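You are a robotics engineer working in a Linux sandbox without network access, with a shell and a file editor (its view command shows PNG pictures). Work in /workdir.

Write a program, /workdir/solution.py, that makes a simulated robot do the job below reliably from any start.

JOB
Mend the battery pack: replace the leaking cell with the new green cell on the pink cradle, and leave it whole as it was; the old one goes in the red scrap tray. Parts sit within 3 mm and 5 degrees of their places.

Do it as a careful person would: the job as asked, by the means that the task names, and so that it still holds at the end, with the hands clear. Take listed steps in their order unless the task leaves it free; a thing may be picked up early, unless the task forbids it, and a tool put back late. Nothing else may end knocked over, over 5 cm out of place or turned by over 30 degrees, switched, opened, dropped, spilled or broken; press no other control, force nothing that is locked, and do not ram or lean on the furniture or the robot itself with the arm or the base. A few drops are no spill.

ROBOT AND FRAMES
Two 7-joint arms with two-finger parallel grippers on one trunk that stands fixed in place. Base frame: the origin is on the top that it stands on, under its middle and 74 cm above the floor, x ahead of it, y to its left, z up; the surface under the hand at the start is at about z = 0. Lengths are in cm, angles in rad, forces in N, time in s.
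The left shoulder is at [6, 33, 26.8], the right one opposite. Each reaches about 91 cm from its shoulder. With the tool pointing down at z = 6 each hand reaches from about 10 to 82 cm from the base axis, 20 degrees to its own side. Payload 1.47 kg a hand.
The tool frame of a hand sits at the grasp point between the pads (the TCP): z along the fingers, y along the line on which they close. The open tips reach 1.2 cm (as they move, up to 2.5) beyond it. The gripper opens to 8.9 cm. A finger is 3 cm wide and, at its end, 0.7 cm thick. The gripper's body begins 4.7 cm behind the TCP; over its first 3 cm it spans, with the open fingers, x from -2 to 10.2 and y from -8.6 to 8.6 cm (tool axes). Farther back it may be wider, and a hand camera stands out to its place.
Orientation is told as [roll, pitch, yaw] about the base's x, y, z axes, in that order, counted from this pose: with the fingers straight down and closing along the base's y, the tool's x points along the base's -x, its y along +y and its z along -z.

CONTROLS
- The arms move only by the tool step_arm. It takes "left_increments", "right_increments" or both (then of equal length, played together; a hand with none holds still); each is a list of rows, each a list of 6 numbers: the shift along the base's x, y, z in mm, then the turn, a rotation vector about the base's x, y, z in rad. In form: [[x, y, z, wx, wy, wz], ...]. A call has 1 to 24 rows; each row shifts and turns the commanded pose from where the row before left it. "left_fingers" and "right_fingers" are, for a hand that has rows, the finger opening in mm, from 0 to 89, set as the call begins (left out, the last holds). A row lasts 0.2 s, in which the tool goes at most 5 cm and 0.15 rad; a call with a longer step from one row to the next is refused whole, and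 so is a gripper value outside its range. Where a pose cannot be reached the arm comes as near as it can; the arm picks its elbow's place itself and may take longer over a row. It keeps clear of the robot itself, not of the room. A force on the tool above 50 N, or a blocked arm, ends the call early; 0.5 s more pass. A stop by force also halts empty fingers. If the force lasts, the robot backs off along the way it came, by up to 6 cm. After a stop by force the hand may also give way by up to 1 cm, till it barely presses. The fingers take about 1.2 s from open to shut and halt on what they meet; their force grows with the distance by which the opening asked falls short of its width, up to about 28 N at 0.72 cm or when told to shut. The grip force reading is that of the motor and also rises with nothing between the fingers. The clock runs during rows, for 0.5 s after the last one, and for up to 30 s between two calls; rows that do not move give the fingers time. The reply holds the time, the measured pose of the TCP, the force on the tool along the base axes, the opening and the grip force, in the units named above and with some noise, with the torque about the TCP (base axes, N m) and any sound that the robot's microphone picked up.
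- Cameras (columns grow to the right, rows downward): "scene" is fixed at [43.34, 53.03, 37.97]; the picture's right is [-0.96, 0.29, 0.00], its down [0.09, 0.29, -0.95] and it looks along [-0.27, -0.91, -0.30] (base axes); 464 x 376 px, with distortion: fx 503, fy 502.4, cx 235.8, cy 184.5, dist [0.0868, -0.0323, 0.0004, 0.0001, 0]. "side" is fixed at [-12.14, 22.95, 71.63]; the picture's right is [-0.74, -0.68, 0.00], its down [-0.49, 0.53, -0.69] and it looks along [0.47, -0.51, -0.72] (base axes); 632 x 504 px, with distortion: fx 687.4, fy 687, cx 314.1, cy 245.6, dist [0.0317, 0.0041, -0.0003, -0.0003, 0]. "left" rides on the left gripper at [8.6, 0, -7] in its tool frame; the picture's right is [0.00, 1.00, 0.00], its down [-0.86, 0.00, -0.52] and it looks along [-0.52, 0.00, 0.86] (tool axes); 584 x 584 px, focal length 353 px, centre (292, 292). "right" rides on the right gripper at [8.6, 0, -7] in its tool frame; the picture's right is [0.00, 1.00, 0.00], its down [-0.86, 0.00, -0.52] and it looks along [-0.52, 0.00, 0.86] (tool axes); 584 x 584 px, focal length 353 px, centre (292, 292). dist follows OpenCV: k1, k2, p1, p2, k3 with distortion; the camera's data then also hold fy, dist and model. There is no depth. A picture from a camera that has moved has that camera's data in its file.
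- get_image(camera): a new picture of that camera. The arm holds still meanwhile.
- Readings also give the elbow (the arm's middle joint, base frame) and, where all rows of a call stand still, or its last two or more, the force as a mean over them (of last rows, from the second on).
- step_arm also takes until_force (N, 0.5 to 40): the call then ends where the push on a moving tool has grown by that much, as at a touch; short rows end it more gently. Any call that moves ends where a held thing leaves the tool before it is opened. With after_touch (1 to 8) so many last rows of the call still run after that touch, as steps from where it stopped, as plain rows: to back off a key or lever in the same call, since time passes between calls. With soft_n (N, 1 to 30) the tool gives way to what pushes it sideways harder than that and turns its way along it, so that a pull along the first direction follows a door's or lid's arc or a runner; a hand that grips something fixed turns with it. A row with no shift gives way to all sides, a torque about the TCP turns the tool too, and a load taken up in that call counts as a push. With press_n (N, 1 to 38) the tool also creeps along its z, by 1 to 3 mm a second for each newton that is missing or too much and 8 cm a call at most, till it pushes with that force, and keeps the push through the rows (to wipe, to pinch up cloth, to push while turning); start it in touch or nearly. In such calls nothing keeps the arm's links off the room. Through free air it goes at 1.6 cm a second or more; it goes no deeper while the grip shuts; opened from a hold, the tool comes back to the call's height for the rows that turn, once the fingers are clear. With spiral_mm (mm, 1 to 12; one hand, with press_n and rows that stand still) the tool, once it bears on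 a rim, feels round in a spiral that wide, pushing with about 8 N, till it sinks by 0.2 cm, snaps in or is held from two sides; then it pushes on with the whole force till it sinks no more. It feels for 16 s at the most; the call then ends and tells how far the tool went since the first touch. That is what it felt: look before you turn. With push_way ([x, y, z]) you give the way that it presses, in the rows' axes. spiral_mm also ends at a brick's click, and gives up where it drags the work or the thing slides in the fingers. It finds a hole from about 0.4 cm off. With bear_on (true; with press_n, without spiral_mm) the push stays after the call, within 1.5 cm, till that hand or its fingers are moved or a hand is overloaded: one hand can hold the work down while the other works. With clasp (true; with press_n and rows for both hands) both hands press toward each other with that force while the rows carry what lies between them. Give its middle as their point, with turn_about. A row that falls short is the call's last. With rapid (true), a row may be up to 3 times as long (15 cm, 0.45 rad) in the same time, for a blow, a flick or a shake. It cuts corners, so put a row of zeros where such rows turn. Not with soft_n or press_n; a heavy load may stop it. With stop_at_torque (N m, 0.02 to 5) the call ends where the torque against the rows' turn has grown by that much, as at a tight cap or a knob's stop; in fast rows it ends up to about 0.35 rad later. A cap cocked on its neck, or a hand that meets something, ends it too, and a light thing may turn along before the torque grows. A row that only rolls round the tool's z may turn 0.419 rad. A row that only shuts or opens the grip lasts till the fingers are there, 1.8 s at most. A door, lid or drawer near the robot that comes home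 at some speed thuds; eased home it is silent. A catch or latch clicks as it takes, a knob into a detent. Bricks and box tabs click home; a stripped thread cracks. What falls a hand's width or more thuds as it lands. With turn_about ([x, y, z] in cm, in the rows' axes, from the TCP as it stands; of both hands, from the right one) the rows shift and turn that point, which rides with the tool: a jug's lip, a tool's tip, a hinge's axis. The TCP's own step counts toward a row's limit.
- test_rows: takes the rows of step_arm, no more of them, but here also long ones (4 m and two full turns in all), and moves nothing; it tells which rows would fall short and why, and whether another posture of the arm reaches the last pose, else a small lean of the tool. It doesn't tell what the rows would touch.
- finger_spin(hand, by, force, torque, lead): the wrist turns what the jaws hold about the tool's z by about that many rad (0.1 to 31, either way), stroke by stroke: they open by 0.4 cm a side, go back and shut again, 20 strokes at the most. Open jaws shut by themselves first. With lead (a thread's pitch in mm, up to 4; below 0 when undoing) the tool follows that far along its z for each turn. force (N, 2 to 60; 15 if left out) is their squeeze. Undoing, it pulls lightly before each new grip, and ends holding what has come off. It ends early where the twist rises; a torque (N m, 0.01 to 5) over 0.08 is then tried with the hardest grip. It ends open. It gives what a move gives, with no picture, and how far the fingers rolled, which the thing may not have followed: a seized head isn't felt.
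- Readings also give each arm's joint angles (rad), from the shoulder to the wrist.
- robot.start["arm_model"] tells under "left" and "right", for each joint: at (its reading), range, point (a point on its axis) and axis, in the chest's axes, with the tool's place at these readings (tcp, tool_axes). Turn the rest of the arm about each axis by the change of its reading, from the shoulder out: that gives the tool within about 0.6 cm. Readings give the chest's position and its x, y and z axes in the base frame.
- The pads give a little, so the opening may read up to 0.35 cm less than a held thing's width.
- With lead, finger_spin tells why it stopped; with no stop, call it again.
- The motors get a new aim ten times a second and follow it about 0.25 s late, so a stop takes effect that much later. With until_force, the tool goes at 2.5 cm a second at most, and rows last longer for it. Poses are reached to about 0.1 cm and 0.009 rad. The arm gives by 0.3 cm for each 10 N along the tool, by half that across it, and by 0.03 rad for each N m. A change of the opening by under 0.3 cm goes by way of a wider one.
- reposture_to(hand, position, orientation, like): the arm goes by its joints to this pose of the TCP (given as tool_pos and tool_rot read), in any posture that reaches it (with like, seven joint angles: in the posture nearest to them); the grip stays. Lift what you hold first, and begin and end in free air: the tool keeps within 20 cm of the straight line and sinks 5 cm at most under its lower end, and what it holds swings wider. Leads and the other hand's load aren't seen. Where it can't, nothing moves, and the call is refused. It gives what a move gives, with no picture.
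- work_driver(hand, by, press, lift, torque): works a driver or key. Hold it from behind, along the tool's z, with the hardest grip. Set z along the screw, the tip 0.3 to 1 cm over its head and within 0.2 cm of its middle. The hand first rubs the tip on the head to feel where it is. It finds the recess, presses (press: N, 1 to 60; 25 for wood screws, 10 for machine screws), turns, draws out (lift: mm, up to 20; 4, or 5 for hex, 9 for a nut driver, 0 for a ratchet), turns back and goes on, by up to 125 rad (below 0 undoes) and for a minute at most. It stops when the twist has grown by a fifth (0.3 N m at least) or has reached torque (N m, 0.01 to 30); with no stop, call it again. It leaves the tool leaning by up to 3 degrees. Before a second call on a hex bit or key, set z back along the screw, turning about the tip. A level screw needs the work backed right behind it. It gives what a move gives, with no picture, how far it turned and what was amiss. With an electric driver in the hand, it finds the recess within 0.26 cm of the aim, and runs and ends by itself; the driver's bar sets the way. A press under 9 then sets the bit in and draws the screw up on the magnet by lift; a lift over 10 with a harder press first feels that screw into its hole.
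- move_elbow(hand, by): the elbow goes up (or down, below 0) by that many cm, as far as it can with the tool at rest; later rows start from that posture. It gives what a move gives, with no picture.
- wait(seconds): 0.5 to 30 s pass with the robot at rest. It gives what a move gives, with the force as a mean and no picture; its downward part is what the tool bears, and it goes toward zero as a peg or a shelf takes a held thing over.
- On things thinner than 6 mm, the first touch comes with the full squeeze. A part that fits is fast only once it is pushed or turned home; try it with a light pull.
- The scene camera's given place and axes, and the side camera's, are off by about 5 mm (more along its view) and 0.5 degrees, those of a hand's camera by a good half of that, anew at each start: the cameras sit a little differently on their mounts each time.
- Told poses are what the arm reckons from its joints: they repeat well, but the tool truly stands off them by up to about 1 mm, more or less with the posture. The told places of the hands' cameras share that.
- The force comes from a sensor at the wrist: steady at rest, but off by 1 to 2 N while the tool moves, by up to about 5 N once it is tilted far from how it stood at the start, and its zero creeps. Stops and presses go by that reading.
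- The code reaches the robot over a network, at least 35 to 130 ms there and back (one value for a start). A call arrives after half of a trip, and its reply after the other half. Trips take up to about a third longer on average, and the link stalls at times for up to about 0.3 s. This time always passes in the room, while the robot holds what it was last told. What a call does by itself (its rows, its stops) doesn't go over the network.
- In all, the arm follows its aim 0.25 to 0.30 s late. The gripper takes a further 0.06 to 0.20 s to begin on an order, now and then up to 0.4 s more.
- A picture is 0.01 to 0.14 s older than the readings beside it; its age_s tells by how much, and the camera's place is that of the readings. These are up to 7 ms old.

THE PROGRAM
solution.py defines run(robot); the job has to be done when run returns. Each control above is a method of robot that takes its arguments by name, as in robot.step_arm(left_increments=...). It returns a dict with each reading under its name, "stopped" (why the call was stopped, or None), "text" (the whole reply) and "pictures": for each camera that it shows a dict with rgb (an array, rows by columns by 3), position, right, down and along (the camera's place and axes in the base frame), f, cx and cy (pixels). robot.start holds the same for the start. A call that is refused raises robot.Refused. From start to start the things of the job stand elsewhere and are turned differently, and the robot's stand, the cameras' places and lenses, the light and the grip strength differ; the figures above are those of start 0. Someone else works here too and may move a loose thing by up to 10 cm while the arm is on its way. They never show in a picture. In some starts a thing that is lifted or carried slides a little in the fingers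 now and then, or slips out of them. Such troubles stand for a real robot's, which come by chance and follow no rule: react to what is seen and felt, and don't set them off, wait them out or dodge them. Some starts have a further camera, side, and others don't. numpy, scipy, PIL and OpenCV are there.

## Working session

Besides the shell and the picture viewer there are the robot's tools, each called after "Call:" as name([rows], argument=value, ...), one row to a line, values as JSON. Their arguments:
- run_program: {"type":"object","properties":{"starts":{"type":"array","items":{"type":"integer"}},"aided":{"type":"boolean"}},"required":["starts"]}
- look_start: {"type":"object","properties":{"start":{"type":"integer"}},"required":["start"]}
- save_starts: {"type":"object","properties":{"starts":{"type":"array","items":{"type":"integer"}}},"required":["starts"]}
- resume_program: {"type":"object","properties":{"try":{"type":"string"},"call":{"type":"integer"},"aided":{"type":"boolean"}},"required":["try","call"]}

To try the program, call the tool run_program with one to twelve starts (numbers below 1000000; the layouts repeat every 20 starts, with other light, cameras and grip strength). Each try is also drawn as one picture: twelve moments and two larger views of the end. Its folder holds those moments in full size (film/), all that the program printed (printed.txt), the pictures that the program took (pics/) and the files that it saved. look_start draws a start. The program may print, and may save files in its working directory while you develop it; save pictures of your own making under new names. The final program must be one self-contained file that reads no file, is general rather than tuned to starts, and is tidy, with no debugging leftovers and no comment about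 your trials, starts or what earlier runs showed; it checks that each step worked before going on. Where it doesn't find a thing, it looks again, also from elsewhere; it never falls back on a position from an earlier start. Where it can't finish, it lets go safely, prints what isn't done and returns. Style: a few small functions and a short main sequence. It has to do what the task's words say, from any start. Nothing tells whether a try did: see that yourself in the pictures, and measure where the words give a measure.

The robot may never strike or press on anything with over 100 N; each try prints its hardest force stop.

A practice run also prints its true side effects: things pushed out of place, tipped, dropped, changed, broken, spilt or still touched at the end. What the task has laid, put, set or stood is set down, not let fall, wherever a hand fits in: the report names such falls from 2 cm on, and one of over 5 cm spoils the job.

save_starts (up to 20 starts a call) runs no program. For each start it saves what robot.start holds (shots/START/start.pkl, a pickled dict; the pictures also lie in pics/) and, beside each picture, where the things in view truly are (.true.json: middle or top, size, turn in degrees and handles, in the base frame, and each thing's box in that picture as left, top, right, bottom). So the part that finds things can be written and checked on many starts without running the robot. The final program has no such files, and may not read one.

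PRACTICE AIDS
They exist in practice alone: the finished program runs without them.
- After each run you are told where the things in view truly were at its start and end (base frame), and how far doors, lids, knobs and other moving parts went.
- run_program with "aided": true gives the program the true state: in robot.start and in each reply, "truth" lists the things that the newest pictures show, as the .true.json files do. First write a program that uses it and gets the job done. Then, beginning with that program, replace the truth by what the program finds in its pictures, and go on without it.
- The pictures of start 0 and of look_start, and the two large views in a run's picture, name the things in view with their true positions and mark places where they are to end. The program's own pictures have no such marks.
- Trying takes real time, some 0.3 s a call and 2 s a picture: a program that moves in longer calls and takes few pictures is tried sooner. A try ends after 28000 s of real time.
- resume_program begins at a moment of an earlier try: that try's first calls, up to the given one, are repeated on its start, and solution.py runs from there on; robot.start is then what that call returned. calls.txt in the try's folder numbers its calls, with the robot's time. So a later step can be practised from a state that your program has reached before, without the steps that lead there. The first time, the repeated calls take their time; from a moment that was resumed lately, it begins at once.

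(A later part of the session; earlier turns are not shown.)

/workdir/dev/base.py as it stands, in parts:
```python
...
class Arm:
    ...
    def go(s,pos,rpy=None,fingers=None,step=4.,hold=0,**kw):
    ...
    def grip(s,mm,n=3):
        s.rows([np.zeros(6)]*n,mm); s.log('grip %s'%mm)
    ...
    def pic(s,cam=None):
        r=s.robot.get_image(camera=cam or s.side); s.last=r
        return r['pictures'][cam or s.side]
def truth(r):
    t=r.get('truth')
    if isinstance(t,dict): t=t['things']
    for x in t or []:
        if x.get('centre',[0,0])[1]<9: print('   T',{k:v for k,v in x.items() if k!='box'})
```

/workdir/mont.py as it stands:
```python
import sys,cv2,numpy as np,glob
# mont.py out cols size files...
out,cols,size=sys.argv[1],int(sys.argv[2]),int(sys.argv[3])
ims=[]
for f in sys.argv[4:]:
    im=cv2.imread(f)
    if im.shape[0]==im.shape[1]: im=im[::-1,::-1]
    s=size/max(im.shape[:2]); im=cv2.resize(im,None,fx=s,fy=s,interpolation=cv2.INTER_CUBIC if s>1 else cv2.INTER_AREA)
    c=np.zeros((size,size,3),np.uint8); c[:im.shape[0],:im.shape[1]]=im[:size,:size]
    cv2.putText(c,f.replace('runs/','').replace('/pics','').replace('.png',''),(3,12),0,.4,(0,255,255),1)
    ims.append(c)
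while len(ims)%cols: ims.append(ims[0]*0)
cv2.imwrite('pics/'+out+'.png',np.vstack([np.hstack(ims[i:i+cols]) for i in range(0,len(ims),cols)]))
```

```bash
cd /workdir; grep -v '^   T' runs/004_start0/printed.txt | sed -n 5,20p; cat runs/004_start0/calls.txt | cut -c1-100| tail -5; python3 mont.py a 3 584 $(ls runs/004_start0/pics/*.png | grep -v 000_ | sed 5d)
```

```text
go [ 28.3 -23.8   6. ] t 14.4 pos [ 28.31 -23.83   6.02] rot [-0.003  0.005  1.569] F [0.2 0.  0.2] T [0.   0.03 0.  ] w 0.0 g 22.3 []
go [ 28.3 -23.8   2. ] t 16.1 pos [ 28.35 -23.8    4.2 ] rot [-0.002  0.     1.571] F [-0.5 -0.2  1.2] T [0.05 0.03 0.02] w 0.0 g 22.6 ["stopped in row 2 (right hand): the force on the tool changed by as much as was asked; the commanded pose now lies on the row's line, as far along as t"]
press t 17.7 pos [ 28.44 -23.78   4.2 ] rot [0.    0.    1.571] F [-5.  -2.4 14.3] T [0.02 0.2  0.05] w 0.0 g 22.6 []
go [ 28.3 -11.   10. ] t 19.2 pos [ 28.36 -10.98   9.92] rot [-0.002  0.002 -1.567] F [-0.3 -0.3 -0.3] T [ 0.05 -0.04  0.01] w 7.48 g 0.1 []
go [ 28.3 -11.    3.8] t 20.2 pos [ 28.2  -11.04   3.82] rot [-0.002  0.    -1.569] F [ 0.   0.2 -0.2] T [-0.01  0.    0.  ] w 7.48 g 0.0 []
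grip 45 t 22.5 pos [ 28.38 -11.     3.91] rot [ 0.003  0.    -1.566] F [2.6 2.2 2.1] T [-0.04 -0.02  0.18] w 5.88 g 27.5 []
pull t 23.5 pos [ 28.39 -11.     3.91] rot [ 0.003  0.    -1.566] F [1.6 2.3 0.4] T [-0.08 -0.04  0.2 ] w 5.88 g 27.9 []
    R t 23.5 pos [ 28.46 -23.77   4.2 ] rot [-0.003  0.     1.571] F [-3.8 -1.6 15.5] T [0.03 0.16 0.06] w 0.0 g 21.8 []
pull t 24.4 pos [ 28.38 -11.     3.91] rot [ 0.003  0.    -1.566] F [ 2.1  1.8 -1.7] T [-0.13 -0.05  0.21] w 5.88 g 28.0 []
    R t 24.4 pos [ 28.46 -23.77   4.2 ] rot [-0.003  0.     1.571] F [-3.9 -1.5 15.5] T [0.03 0.14 0.06] w 0.0 g 22.3 []
pull t 25.3 pos [ 28.38 -11.     3.91] rot [ 0.003  0.    -1.566] F [ 2.2  0.6 -3.7] T [-0.14 -0.09  0.21] w 5.88 g 27.3 []
    R t 25.3 pos [ 28.46 -23.77   4.2 ] rot [-0.003  0.     1.571] F [-3.8 -1.6 15.5] T [0.03 0.15 0.07] w 0.0 g 21.5 []
pull t 26.1 pos [ 28.38 -11.     3.93] rot [ 0.003  0.    -1.566] F [ 2.5 -0.4 -5.5] T [-0.1  -0.05  0.23] w 5.88 g 27.9 []
    R t 26.1 pos [ 28.46 -23.78   4.2 ] rot [-0.003 -0.002  1.573] F [-3.9 -1.7 15.6] T [0.05 0.14 0.08] w 0.0 g 22.5 []
pull t 27.0 pos [ 28.35 -11.05   4.36] rot [ 0.005  0.    -1.567] F [ 1.8  0.4 -0.4] T [ 0.01 -0.12  0.21] w 5.88 g 28.8 ['heard: pop']
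    R t 27.0 pos [ 28.46 -23.77   4.2 ] rot [-0.003  0.     1.573] F [-3.4 -1.5 15.1] T [0.02 0.16 0.08] w 0.0 g 22.3 ['heard: pop']
23 29.6 s step_arm
24 30.4 s step_arm
25 31.3 s step_arm
26 31.4 s get_image
27 31.5 s get_image
```

View /workdir/pics/a.png

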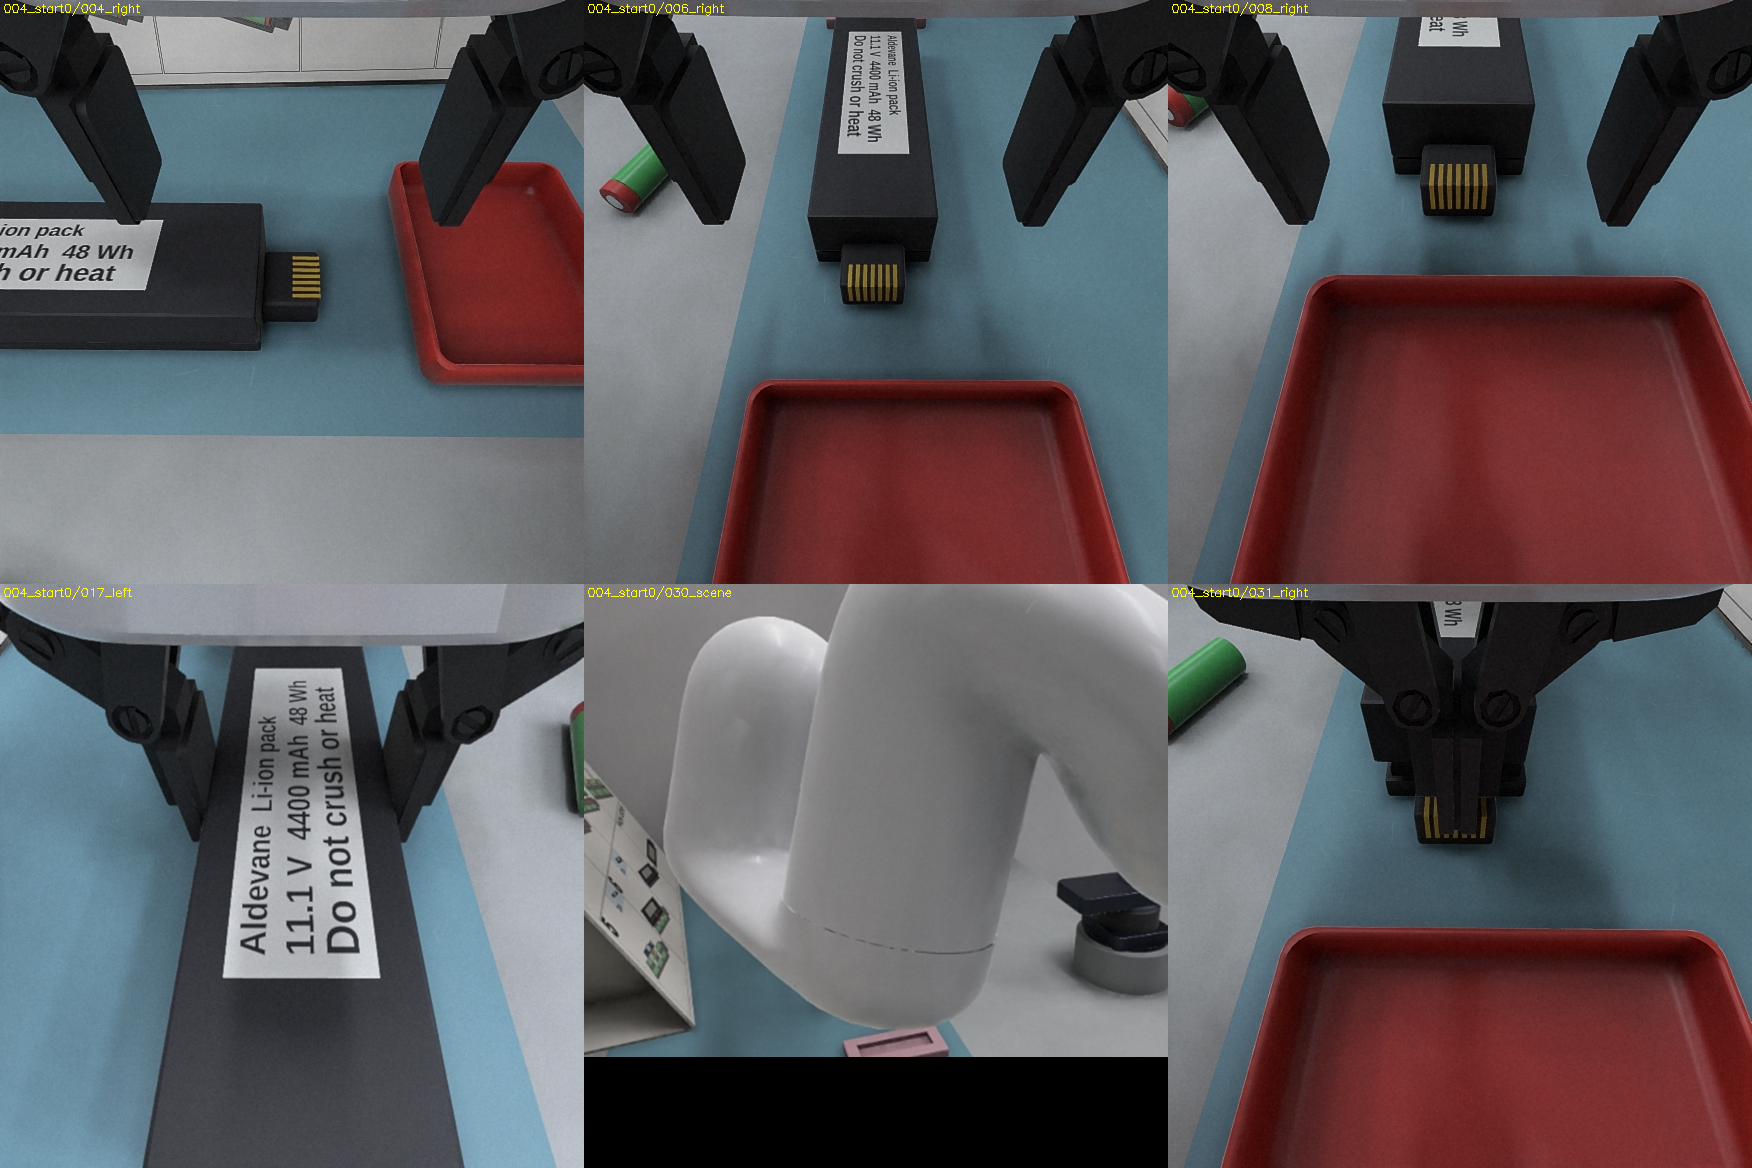

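```bash
cd /workdir; cat dev/base.py > solution.py; cat >> solution.py <<'E'
def run(robot):
    L=Arm(robot,'left'); R=Arm(robot,'right')
    x,y=28.3,-11
    q=[0,0,np.pi/2]; p=[0,0,-np.pi/2]
    L.go([x,y,6.6],p)
    R.go([x,y-13.2,5],q)
    R.go([x,y-22,15],q,fingers=89)
    L.go([x,y,9],p)
    L.go([x+12,y,9],p)
    L.go([x+12,y,3.5],p)
    L.go([x+12,y,2],p,until_force=3)
    L.grip(75,3)
    L.go([x+12,y,12],p)
    L.go([x,y+35,25],p)
    R.go([x,y,10],q);R.pic();truth(R.last)
    R.go([x,y-3.4,5],q);R.pic()
    R.go([x,y+3.4,5],q);R.pic()
    R.go([x+6,y,11],[0,0,0]);R.pic()
    R.go([x+6,y,5.5],[0,0,0]);R.pic()
    R.go([x-5,y,3.5],[0,0,0]);R.pic()
E
```

```text
(no output)
```

Call:
resume_program(try="004_start0", call=27, aided=true)

```text
start 0: the program ran to its end; ended at 55 s after 22 calls; force stops 0; side effects: bp board is still touched; picture: runs/005_start0/film.png
truly, at the start (base frame, cm): green cell middle [14.9, -15.3, 0.9], turned -109.0 degrees; battery pack lid middle [28.3, -11.0, 2.2], turned -90.0 degrees; scrap top [29.8, -33.2, 0.4], turned 0.0 degrees; red scrap tray middle [29.8, -33.2, 1.1], turned 0.0 degrees; battery leaflet middle [56.3, -23.2, 13.3], turned -87.0 degrees; battery pack shell middle [28.3, -12.3, 1.5], turned -90.0 degrees; pink cradle middle [28.3, 6.2, 0.5], turned 0.0 degrees; copier memory module middle [44.3, 15.9, 2.3], turned -90.0 degrees; black power module middle [34.8, 17.4, 2.7], turned -90.0 degrees; knurled thumb nut middle [27.8, 15.2, 2.4], turned 90.0 degrees; copier memory module middle [44.3, 19.9, 2.3], turned -90.0 degrees; parts rack middle [37.3, 20.4, 0.9], turned -90.0 degrees; knurled thumb nut middle [27.8, 20.7, 2.4], turned 90.0 degrees; gold heat sink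 middle [34.8, 24.4, 2.8], turned -90.0 degrees; square case fan middle [44.3, 24.9, 3.4], turned -90.0 degrees
truly, at the end (base frame, cm): green cell middle [24.6, -3.7, 1.2], turned -96.0 degrees; green cell middle [14.9, -15.3, 0.9], turned -109.0 degrees; green cell middle [23.3, -17.4, 1.2], turned -96.0 degrees; green cell middle [28.2, -4.0, 1.2], turned 84.0 degrees; green cell middle [27.5, -10.9, 1.2], turned 84.0 degrees; green cell middle [26.7, -17.7, 1.2], turned 85.0 degrees; white cell clamp middle [26.1, -7.3, 1.8], turned -96.0 degrees; white cell clamp middle [25.3, -14.1, 1.8], turned -95.0 degrees; blue guard board middle [25.7, -10.7, 2.8], turned -96.0 degrees; battery pack lid middle [40.2, -10.9, 1.3], turned -90.0 degrees; leaking cell middle [24.0, -10.5, 1.2], turned -96.0 degrees; scrap top [29.8, -33.2, 0.4], turned 0.0 degrees; battery pack shell middle [25.6, -12.0, 1.5], turned -96.0 degrees; pink cradle middle [28.3, 6.2, 0.5], turned 0.0 degrees; knurled thumb nut middle [27.8, 20.7, 2.4], turned 90.0 degrees; red scrap tray middle [29.8, -33.2, 1.1], turned 0.0 degrees
.2], 'size': [6.5, 1.8, 1.8], 'yaw': -90.0, 'tilt': 7, 'foot_top_z': [0.2, 2.2]}
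   T {'name': 'green cell', 'centre': [14.9, -15.3, 0.9], 'size': [6.5, 1.8, 1.8], 'yaw': -109.0, 'tilt': 0, 'foot_top_z': [0.0, 1.8]}
   T {'name': 'green cell', 'centre': [26.6, -17.9, 1.2], 'size': [6.5, 1.8, 1.8], 'yaw': -90.0, 'tilt': 6, 'foot_top_z': [0.2, 2.2]}
   T {'name': 'green cell', 'centre': [30.0, -4.1, 1.2], 'size': [6.5, 1.8, 1.8], 'yaw': 90.0, 'tilt': 6, 'foot_top_z': [0.2, 2.2]}
   T {'name': 'green cell', 'centre': [30.0, -11.0, 1.2], 'size': [6.5, 1.8, 1.8], 'yaw': 90.0, 'tilt': 4, 'foot_top_z': [0.2, 2.2]}
   T {'name': 'green cell', 'centre': [30.0, -17.9, 1.2], 'size': [6.5, 1.8, 1.8], 'yaw': 90.0, 'tilt': 6, 'foot_top_z': [0.2, 2.2]}
   T {'name': 'white cell clamp', 'centre': [28.3, -7.5, 1.8], 'size': [2.0, 5.1, 1.4], 'yaw': -90.0, 'tilt': 0, 'foot_top_z': [1.1, 2.5]}
   T {'name': 'white cell clamp', 'centre': [28.3, -14.4, 1.8], 'size': [2.0, 5.1, 1.4], 'yaw': -90.0, 'tilt': 0, 'foot_top_z': [1.1, 2.5]}
   T {'name': 'blue guard board', 'centre': [28.3, -11.0, 2.8], 'size': [11.6, 2.2, 0.6], 'yaw': -90.0, 'tilt': 0, 'foot_top_z': [2.5, 3.1]}
   T {'name': 'battery pack lid', 'centre': [40.2, -10.9, 1.3], 'size': [21.6, 5.9, 2.5], 'yaw': -90.0, 'tilt': 0, 'foot_top_z': [0.0, 2.5]}
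   T {'name': 'leaking cell', 'centre': [26.6, -11.0, 1.2], 'size': [6.5, 1.8, 1.8], 'yaw': -90.0, 'tilt': 4, 'foot_top_z': [0.2, 2.2]}
   T {'name': 'scrap', 'top': [29.8, -33.2, 0.4], 'size': [11.4, 8.4], 'yaw': 0.0}
   T {'name': 'battery pack shell', 'centre': [28.4, -12.3, 1.5], 'size': [24.2, 5.9, 3.0], 'yaw': -90.0, 'tilt': 0, 'foot_top_z': [0.0, 3.1]}
   T {'name': 'pink cradle', 'centre': [28.3, 6.2, 0.5], 'size': [9.0, 4.0, 0.9], 'yaw': 0.0, 'tilt': 0, 'foot_top_z': [0.0, 0.9]}
go [ 28.3 -14.4   5. ] t 47.5 pos [ 28.31 -14.4    5.01] rot [0.    0.002 1.572] F [-0.1 -0.3  0.4] T [0.05 0.   0.01] w 8.84 g 0.1 []
go [28.3 -7.6  5. ] t 48.7 pos [28.4  -7.56  5.06] rot [-1.000e-03 -3.000e-03  1.562e+00] F [ 0.1 -0.5  0.3] T [0.08 0.02 0.  ] w 8.84 g 0.0 []
go [ 34.3 -11.   11. ] t 51.8 pos [ 34.22 -11.09  11.01] rot [-0.002  0.002  0.004] F [-0.3 -0.2 -0.1] T [ 0.04 -0.01  0.  ] w 8.84 g 0.0 []
go [ 34.3 -11.    5.5] t 53.0 pos [ 34.29 -11.11   5.51] rot [0.002 0.002 0.002] F [-0.1 -0.1  0.3] T [ 0.01 -0.01  0.  ] w 8.84 g 0.0 []
go [ 23.3 -11.    3.5] t 54.5 pos [ 24.17 -11.03   3.94] rot [-0.009 -0.01   0.012] F [ 2.3 -1.1  7.9] T [-0.3  -0.04  0.07] w 9.0 g 3.5 []
```

```bash
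cd /workdir; ls runs/005_start0/pics/*.png; cat runs/005_start0/calls.txt | tail -14;  python3 mont.py a 2 900 $(ls runs/005_start0/pics/*.png | tail -6 | sed -n '1p;2p;4p;5p')
```

```text
runs/005_start0/pics/033_right.png
runs/005_start0/pics/048_right.png
runs/005_start0/pics/050_right.png
runs/005_start0/pics/052_right.png
runs/005_start0/pics/055_right.png
runs/005_start0/pics/057_right.png
runs/005_start0/pics/059_right.png
36 41.8 s step_arm
37 44.5 s step_arm
38 46.3 s step_arm
39 46.4 s get_image
40 47.5 s step_arm
41 47.6 s get_image
42 48.7 s step_arm
43 48.8 s get_image
44 51.8 s step_arm
45 51.9 s get_image
46 53.0 s step_arm
47 53.1 s get_image
48 54.5 s step_arm
49 54.6 s get_image
```

View /workdir/pics/a.png

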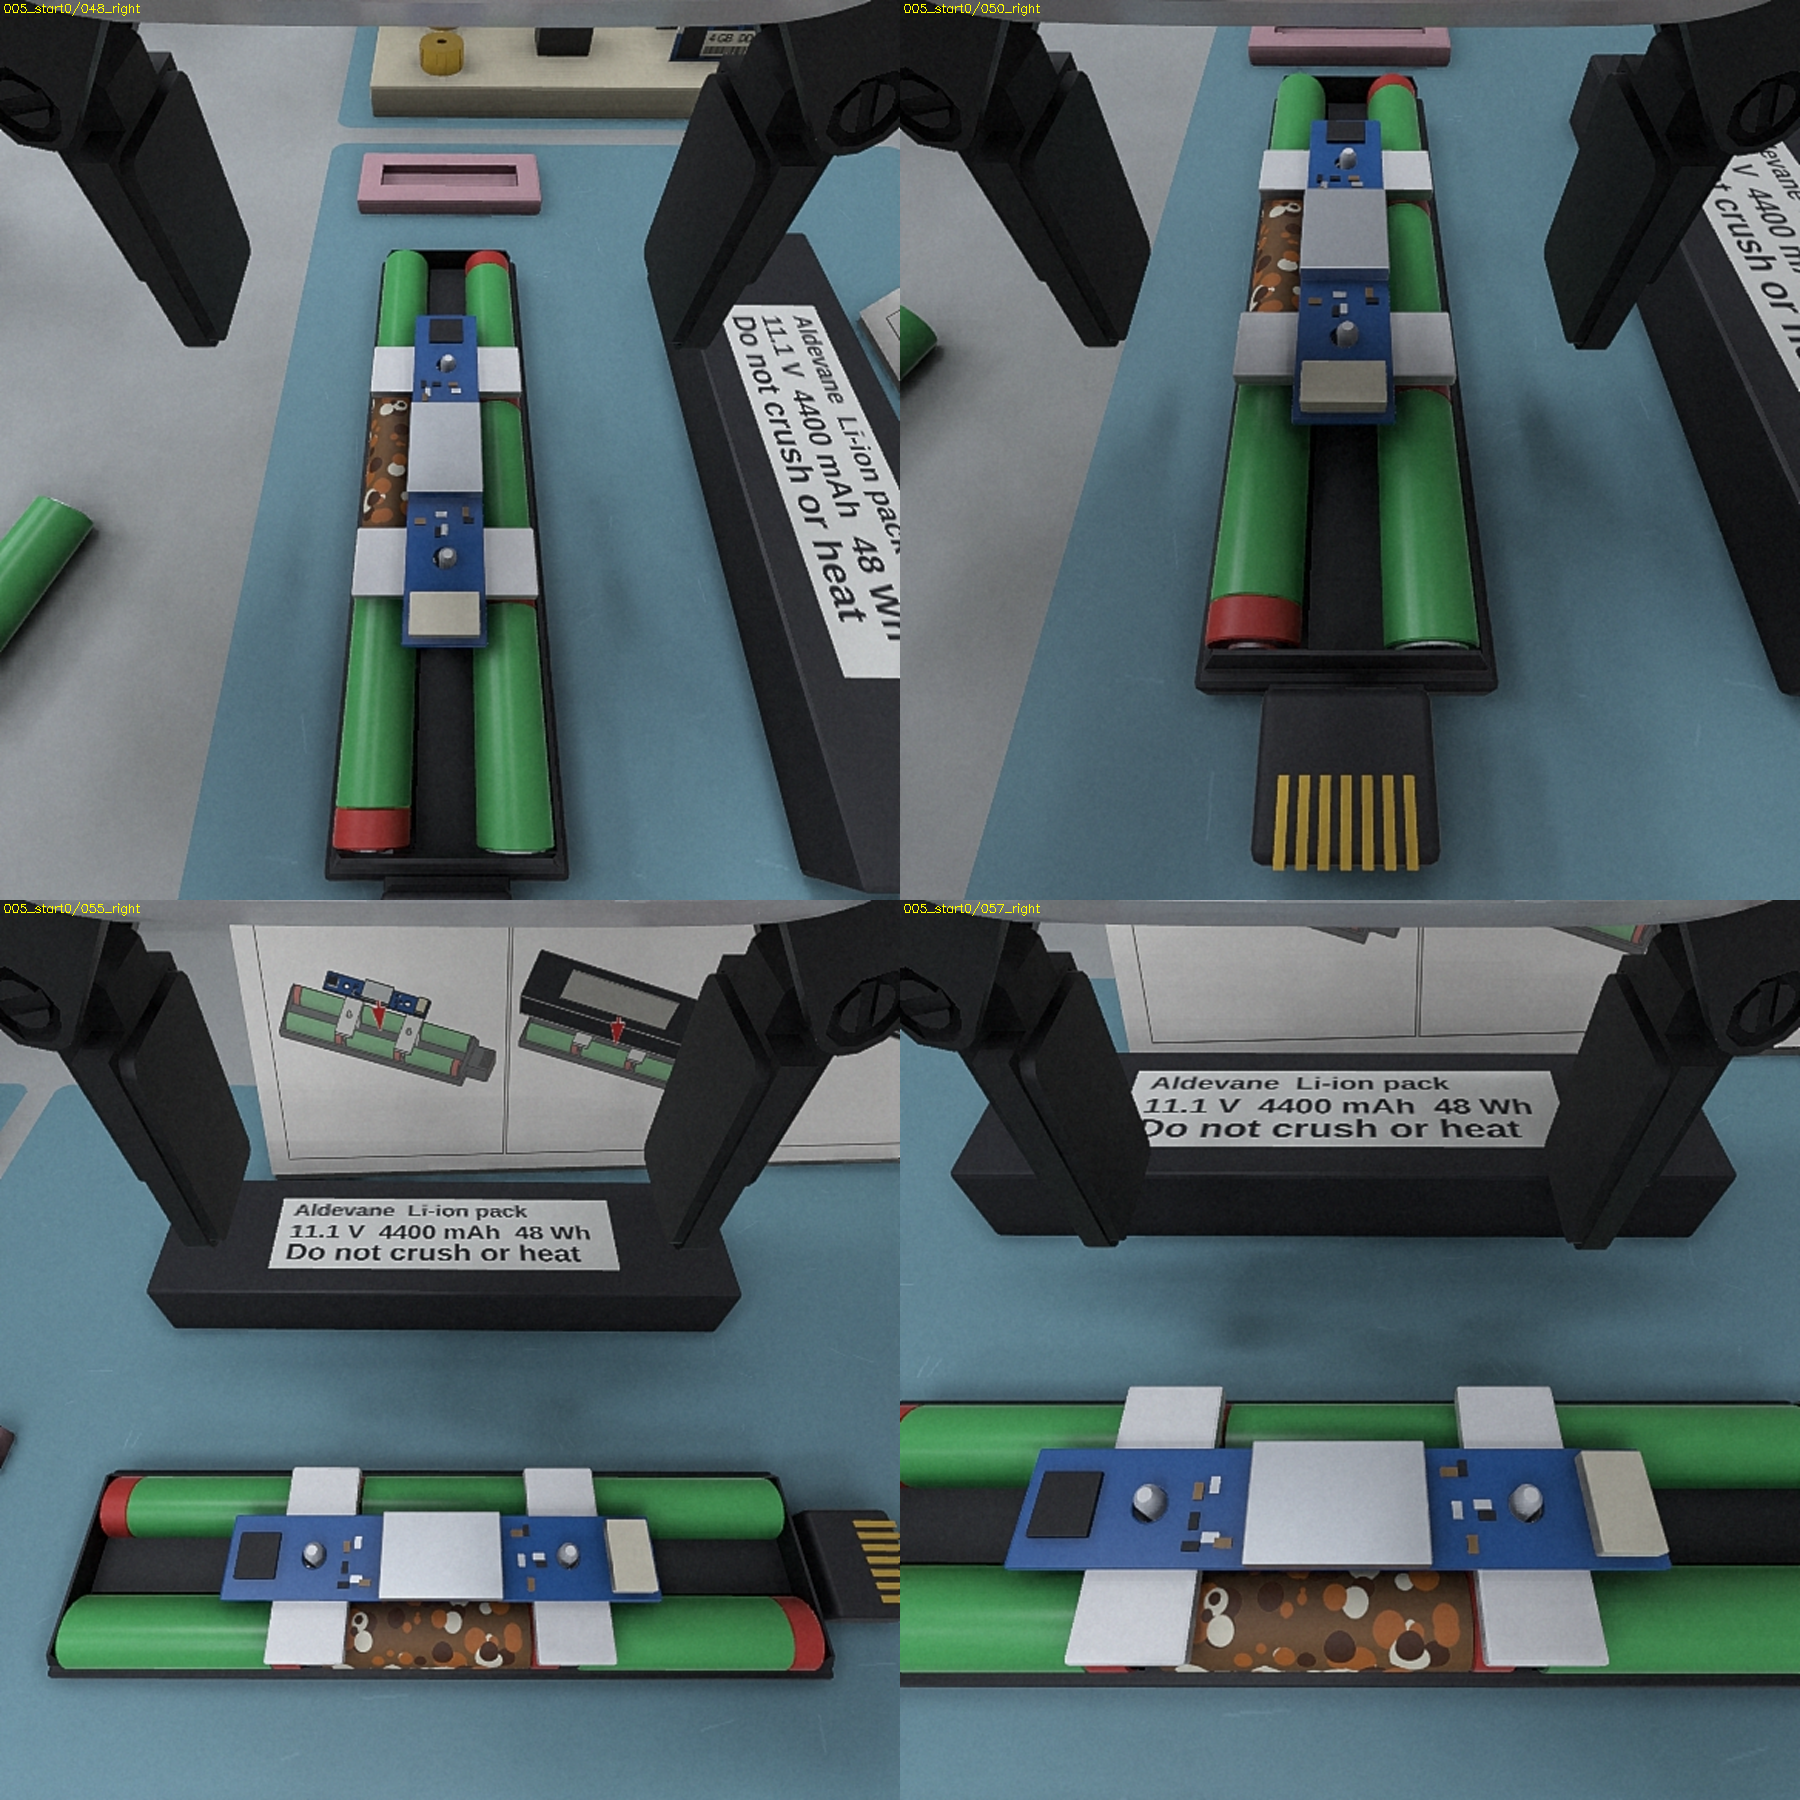

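```bash
cd /workdir; sed -i "s/if x.get('centre',\[0,0\])\[1\]<9: print('   T',.*/if any(w in x['name'] for w in names): print('   T',x['name'],x.get('centre'),x['yaw'],x.get('tilt'),x.get('foot_top_z'))/; s/def truth(r):/def truth(r,names=('cell','board','pack')):/" dev/base.py; cat dev/base.py > solution.py; cat >> solution.py <<'E'
def run(robot):
    R=Arm(robot,'right')
    x,y=28.35,-11
    q=[0,0,np.pi/2]
    def carry(px,py,z,opening,shut,lift,to,drop):
        R.go([px,py,8],q,fingers=opening,hold=2)
        R.go([px,py,z+1],q)
        R.go([px,py,z],q,until_force=5); R.pic()
        R.grip(shut,4); R.pic()
        R.go([px,py,z+.4],q)
        R.go([px,py,z+lift],q); R.pic(); R.pic('scene'); truth(R.last,('clamp','board','leak','shell'))
        R.go([*to,z+lift],q);R.pic()
        R.go([*to,z-drop+.4],q)
        R.go([*to,z-drop-.3],q,step=.1,until_force=2)
        R.grip(opening,3)
        R.go([*to,8],q)
    carry(x,y,5.05,35,10,1.3,(20.5,1),2.5)
    carry(x,y+3.45,4.2,62,42,2.6,(20.5,-9),1.1)
    carry(x,y-3.45,4.2,62,42,2.6,(21,-22),1.1)
    R.go([x,y,8],q);R.pic()
    carry(x-1.7,y,3.55,26,8,3.5,(29.8,-33.2),-0.1)
    R.go([x,y,8],q,fingers=89);R.pic();truth(R.last)
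    print(R['joint angles'])
    R.go([x+6,y,6],[0,0,0]);R.pic()
    print(R['joint angles'])
    R.go([18,-12,5.5],[0,0,0]);R.pic()
E
```

```text
(no output)
```

Call:
resume_program(try="005_start0", call=39, aided=true)

```text
start 0: the program ran to its end; ended at 114 s after 72 calls; force stops 0; side effects: none; picture: runs/006_start0/film.png
truly, at the start (base frame, cm): green cell middle [14.9, -15.3, 0.9], turned -109.0 degrees; battery pack lid middle [28.3, -11.0, 2.2], turned -90.0 degrees; scrap top [29.8, -33.2, 0.4], turned 0.0 degrees; red scrap tray middle [29.8, -33.2, 1.1], turned 0.0 degrees; battery leaflet middle [56.3, -23.2, 13.3], turned -87.0 degrees; battery pack shell middle [28.3, -12.3, 1.5], turned -90.0 degrees; pink cradle middle [28.3, 6.2, 0.5], turned 0.0 degrees; copier memory module middle [44.3, 15.9, 2.3], turned -90.0 degrees; black power module middle [34.8, 17.4, 2.7], turned -90.0 degrees; knurled thumb nut middle [27.8, 15.2, 2.4], turned 90.0 degrees; copier memory module middle [44.3, 19.9, 2.3], turned -90.0 degrees; parts rack middle [37.3, 20.4, 0.9], turned -90.0 degrees; knurled thumb nut middle [27.8, 20.7, 2.4], turned 90.0 degrees; gold heat sink middle [34.8, 24.4, 2.8], turned -90.0 degrees; square case fan middle [44.3, 24.9, 3.4], turned -90.0 degrees
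truly, at the end (base frame, cm): green cell middle [26.6, -4.2, 1.2], turned -90.0 degrees; green cell middle [14.9, -15.3, 0.9], turned -109.0 degrees; green cell middle [26.6, -18.0, 1.2], turned -90.0 degrees; green cell middle [30.0, -4.2, 1.2], turned 90.0 degrees; green cell middle [30.1, -11.1, 1.2], turned 90.0 degrees; green cell middle [30.0, -18.0, 1.2], turned 90.0 degrees; white cell clamp middle [20.6, -8.9, 0.7], turned -90.0 degrees; white cell clamp middle [28.3, -16.6, 1.8], turned -90.0 degrees; blue guard board middle [20.6, 1.1, 0.3], turned -90.0 degrees; battery pack lid middle [40.2, -10.9, 1.3], turned -90.0 degrees; leaking cell middle [26.9, -12.8, 2.3], turned -87.0 degrees; scrap top [29.8, -33.2, 0.4], turned 0.0 degrees; battery pack shell middle [28.4, -12.4, 1.5], turned -90.0 degrees; pink cradle middle [28.3, 6.2, 0.5], turned 0.0 degrees; knurled thumb nut middle [27.8, 20.7, 2.4], turned 90.0 degrees; red scrap tray middle [29.8, -33.2, 1.1], turned 0.0 degrees
on something outside); the commanded pose is now the measured one']
go [ 29.8  -33.2    3.35] t 105.1 pos [ 26.71 -14.76   6.11] rot [0.005 0.033 1.608] F [ 0.1  0.1 -0.5] T [-0.02  0.03  0.  ] w 1.8 g 24.8 ['the right forearm leant on something, up to 57 N', 'hardest press of base, trunk or arm so far: 57 N', 'stops so far: 7', 'stopped in row 10 (right hand): the arm was blocked (forearm on something outside); the commanded pose is now the measured one']
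grip 26 t 106.6 pos [ 26.72 -14.74   6.12] rot [0.005 0.033 1.608] F [ 0.   0.2 -0.2] T [-0.04  0.01  0.  ] w 2.6 g 0.2 ['the right forearm leant on something, up to 5 N', 'hardest press of base, trunk or arm so far: 57 N', 'stops so far: 7']
go [ 29.8 -33.2   8. ] t 107.5 pos [ 26.67 -15.04   6.05] rot [0.009 0.044 1.618] F [ 0.1 -0.2 -0.1] T [0.02 0.01 0.01] w 2.6 g 0.1 ['the right forearm leant on something, up to 35 N', 'hardest press of base, trunk or arm so far: 57 N', 'stops so far: 8', 'stopped in row 2 (right hand): the arm was blocked (forearm on something outside); the commanded pose is now the measured one']
go [ 28.35 -11.     8.  ] t 108.8 pos [ 28.32 -10.96   7.97] rot [-0.005  0.     1.571] F [ 0.6 -0.2  0.1] T [0.02 0.09 0.  ] w 8.88 g 0.0 ['hardest press of base, trunk or arm so far: 57 N', 'stops so far: 8']
   T green cell [26.6, -4.2, 1.2] -90.0 9 [0.2, 2.3]
   T green cell [14.9, -15.3, 0.9] -109.0 0 [0.0, 1.8]
   T green cell [26.6, -18.0, 1.2] -90.0 9 [0.2, 2.2]
   T green cell [30.0, -4.2, 1.2] 90.0 9 [0.2, 2.3]
   T green cell [30.1, -11.1, 1.2] 90.0 3 [0.3, 2.2]
   T green cell [30.0, -18.0, 1.2] 90.0 9 [0.2, 2.2]
   T white cell clamp [20.6, -8.9, 0.7] -90.0 0 [0.0, 1.5]
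   T white cell clamp [28.3, -16.6, 1.8] -90.0 0 [1.0, 2.5]
   T blue guard board [20.6, 1.1, 0.3] -90.0 0 [0.0, 0.6]
   T battery pack lid [40.2, -10.9, 1.3] -90.0 0 [0.0, 2.5]
   T leaking cell [26.9, -12.8, 2.3] -87.0 23 [0.2, 4.5]
   T battery pack shell [28.4, -12.4, 1.5] -90.0 0 [0.0, 3.1]
[ 1.225 -0.274 -0.482  2.784 -0.227  0.611  2.517]
go [ 34.35 -11.     6.  ] t 112.2 pos [ 34.29 -11.     6.09] rot [ 0.     0.002 -0.002] F [-0.2  0.3  0.1] T [-0.05 -0.02  0.  ] w 8.88 g 0.0 ['hardest press of base, trunk or arm so far: 57 N', 'stops so far: 8']
[-0.841 -0.747  1.553  2.56   1.025  0.922  3.065]
go [ 18.  -12.    5.5] t 113.9 pos [ 24.13 -11.61   5.73] rot [ 0.002 -0.002  0.002] F [0.2 0.3 0.2] T [-0.04  0.03  0.01] w 8.88 g 0.0 ['hardest press of base, trunk or arm so far: 57 N', 'stops so far: 8']
```

```bash
cd /workdir; cut -c1-260 runs/006_start0/printed.txt | sed 's/ T \[[^]]*\]//' | grep -v '^   T' | sed -n '3,6p;9p;13,16p;19p;23,29p;33,36p'; ls runs/006_start0/pics/*.png | xargs -n1 basename | tr '\n' ' '; python3 mont.py a 3 584 $(ls runs/006_start0/pics/*.png | sed -n '3p;5p;8p;10p;15p;19p')
```

```text
go [ 28.35 -11.     5.05] t 50.1 pos [ 28.36 -11.02   4.99] rot [0.002 0.003 1.572] F [ 0.1 -0.3  0. ] w 3.52 g 0.1 []
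grip 10 t 52.3 pos [ 28.35 -11.02   4.99] rot [0.002 0.003 1.572] F [ 0.1 -0.2  0.3] w 2.2 g 27.6 []
go [ 28.35 -11.     5.45] t 53.4 pos [ 28.34 -11.     5.48] rot [-0.002 -0.005  1.566] F [-0.1 -0.3 -0.5] w 2.2 g 27.9 []
go [ 28.35 -11.     6.35] t 54.3 pos [ 28.35 -10.99   6.33] rot [0.    0.004 1.574] F [-0.1 -0.3 -0.2] w 2.2 g 27.9 []
go [20.5   1.    2.25] t 59.2 pos [20.53  1.    2.54] rot [-1.000e-03 -4.000e-03  1.566e+00] F [0.4 0.3 0.8] w 2.2 g 27.8 ["stopped in row 7 (right hand): the force on the tool changed by as much as was asked; the commanded pose now lies 
go [28.35 -7.55  5.2 ] t 64.6 pos [28.28 -7.5   5.2 ] rot [0.005 0.    1.564] F [-0.1 -0.5 -0.1] w 6.2 g 0.1 []
go [28.35 -7.55  4.2 ] t 65.6 pos [28.43 -7.56  4.19] rot [0.002 0.002 1.574] F [ 0.2 -0.1 -0.1] w 6.2 g 0.0 []
grip 42 t 67.8 pos [28.44 -7.55  4.2 ] rot [0.002 0.    1.574] F [-0.1 -0.3  0.5] w 5.08 g 22.3 []
go [28.35 -7.55  4.6 ] t 68.8 pos [28.36 -7.54  4.54] rot [0.002 0.    1.574] F [ 0.2 -0.2  0.4] w 5.08 g 22.6 []
go [20.5 -9.   3.5] t 72.1 pos [20.51 -8.94  3.54] rot [0.    0.002 1.566] F [-0.3  0.  -0.2] w 5.08 g 22.8 []
go [ 28.35 -14.45   8.  ] t 78.3 pos [ 28.33 -14.51   8.06] rot [0.002 0.002 1.571] F [0.2 0.2 0.3] w 6.2 g 0.1 []
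go [ 28.35 -14.45   5.2 ] t 79.2 pos [ 28.42 -14.42   5.15] rot [0.003 0.002 1.571] F [-0.1  0.2  0.1] w 6.2 g 0.1 []
go [ 28.35 -14.45   4.2 ] t 80.2 pos [ 28.31 -14.46   4.25] rot [0.002 0.002 1.571] F [-0.1 -0.3  0.2] w 6.2 g 0.1 []
grip 42 t 82.4 pos [ 28.3  -14.47   4.26] rot [0.    0.002 1.571] F [-0.1 -0.2  0.6] w 5.08 g 22.4 []
go [ 28.35 -14.45   4.6 ] t 83.3 pos [ 28.41 -14.43   4.59] rot [-0.002 -0.007  1.571] F [ 0.2 -0.2  0.2] w 5.08 g 22.1 []
go [ 28.35 -14.45   6.8 ] t 84.2 pos [ 28.28 -14.46   6.78] rot [0.    0.002 1.571] F [ 0.3 -0.5 -0.3] w 5.08 g 22.7 []
go [ 21.  -22.    6.8] t 86.7 pos [ 28.35 -14.45   6.66] rot [0.    0.004 1.572] F [ 0.1 -0.3  0. ] w 5.08 g 22.2 ['the right forearm leant on something, up to 29 N', 'stops so far: 1', 'stopped in row 1 (right hand): the arm was blocked (fo
go [ 21 -22   8] t 92.1 pos [ 27.72 -14.95   6.21] rot [0.003 0.025 1.588] F [0.  0.1 0. ] w 6.2 g 0.1 ['the right forearm leant on something, up to 38 N', 'hardest press of base, trunk or arm so far: 55 N', 'stops so far: 4', 'stopped in
go [ 28.35 -11.     8.  ] t 93.3 pos [ 28.35 -10.91   8.02] rot [0.005 0.    1.569] F [-0.1 -0.3  0. ] w 6.2 g 0.0 ['hardest press of base, trunk or arm so far: 55 N', 'stops so far: 4']
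go [ 26.65 -11.     8.  ] t 94.7 pos [ 26.68 -11.03   8.01] rot [-0.003  0.002  1.567] F [ 0.1 -0.1  0.1] w 2.6 g 0.0 ['hardest press of base, trunk or arm so far: 55 N', 'stops so far: 4']
go [ 26.65 -11.     4.55] t 95.5 pos [ 26.59 -11.04   4.51] rot [-0.004 -0.003  1.576] F [ 0.1 -0.5  0.2] w 2.6 g 0.1 ['hardest press of base, trunk or arm so far: 55 N', 'stops so far: 4']
049_right.png 054_right.png 056_right.png 059_right.png 060_scene.png 062_right.png 071_right.png 074_right.png 077_right.png 078_scene.png 080_right.png 089_right.png 092_right.png 095_right.png 096_scene.png 098_right.png 105_right.png 110_right.png 112_right.png 115_right.png 116_scene.png 118_right.png 125_right.png 127_right.png 130_right.png 
```

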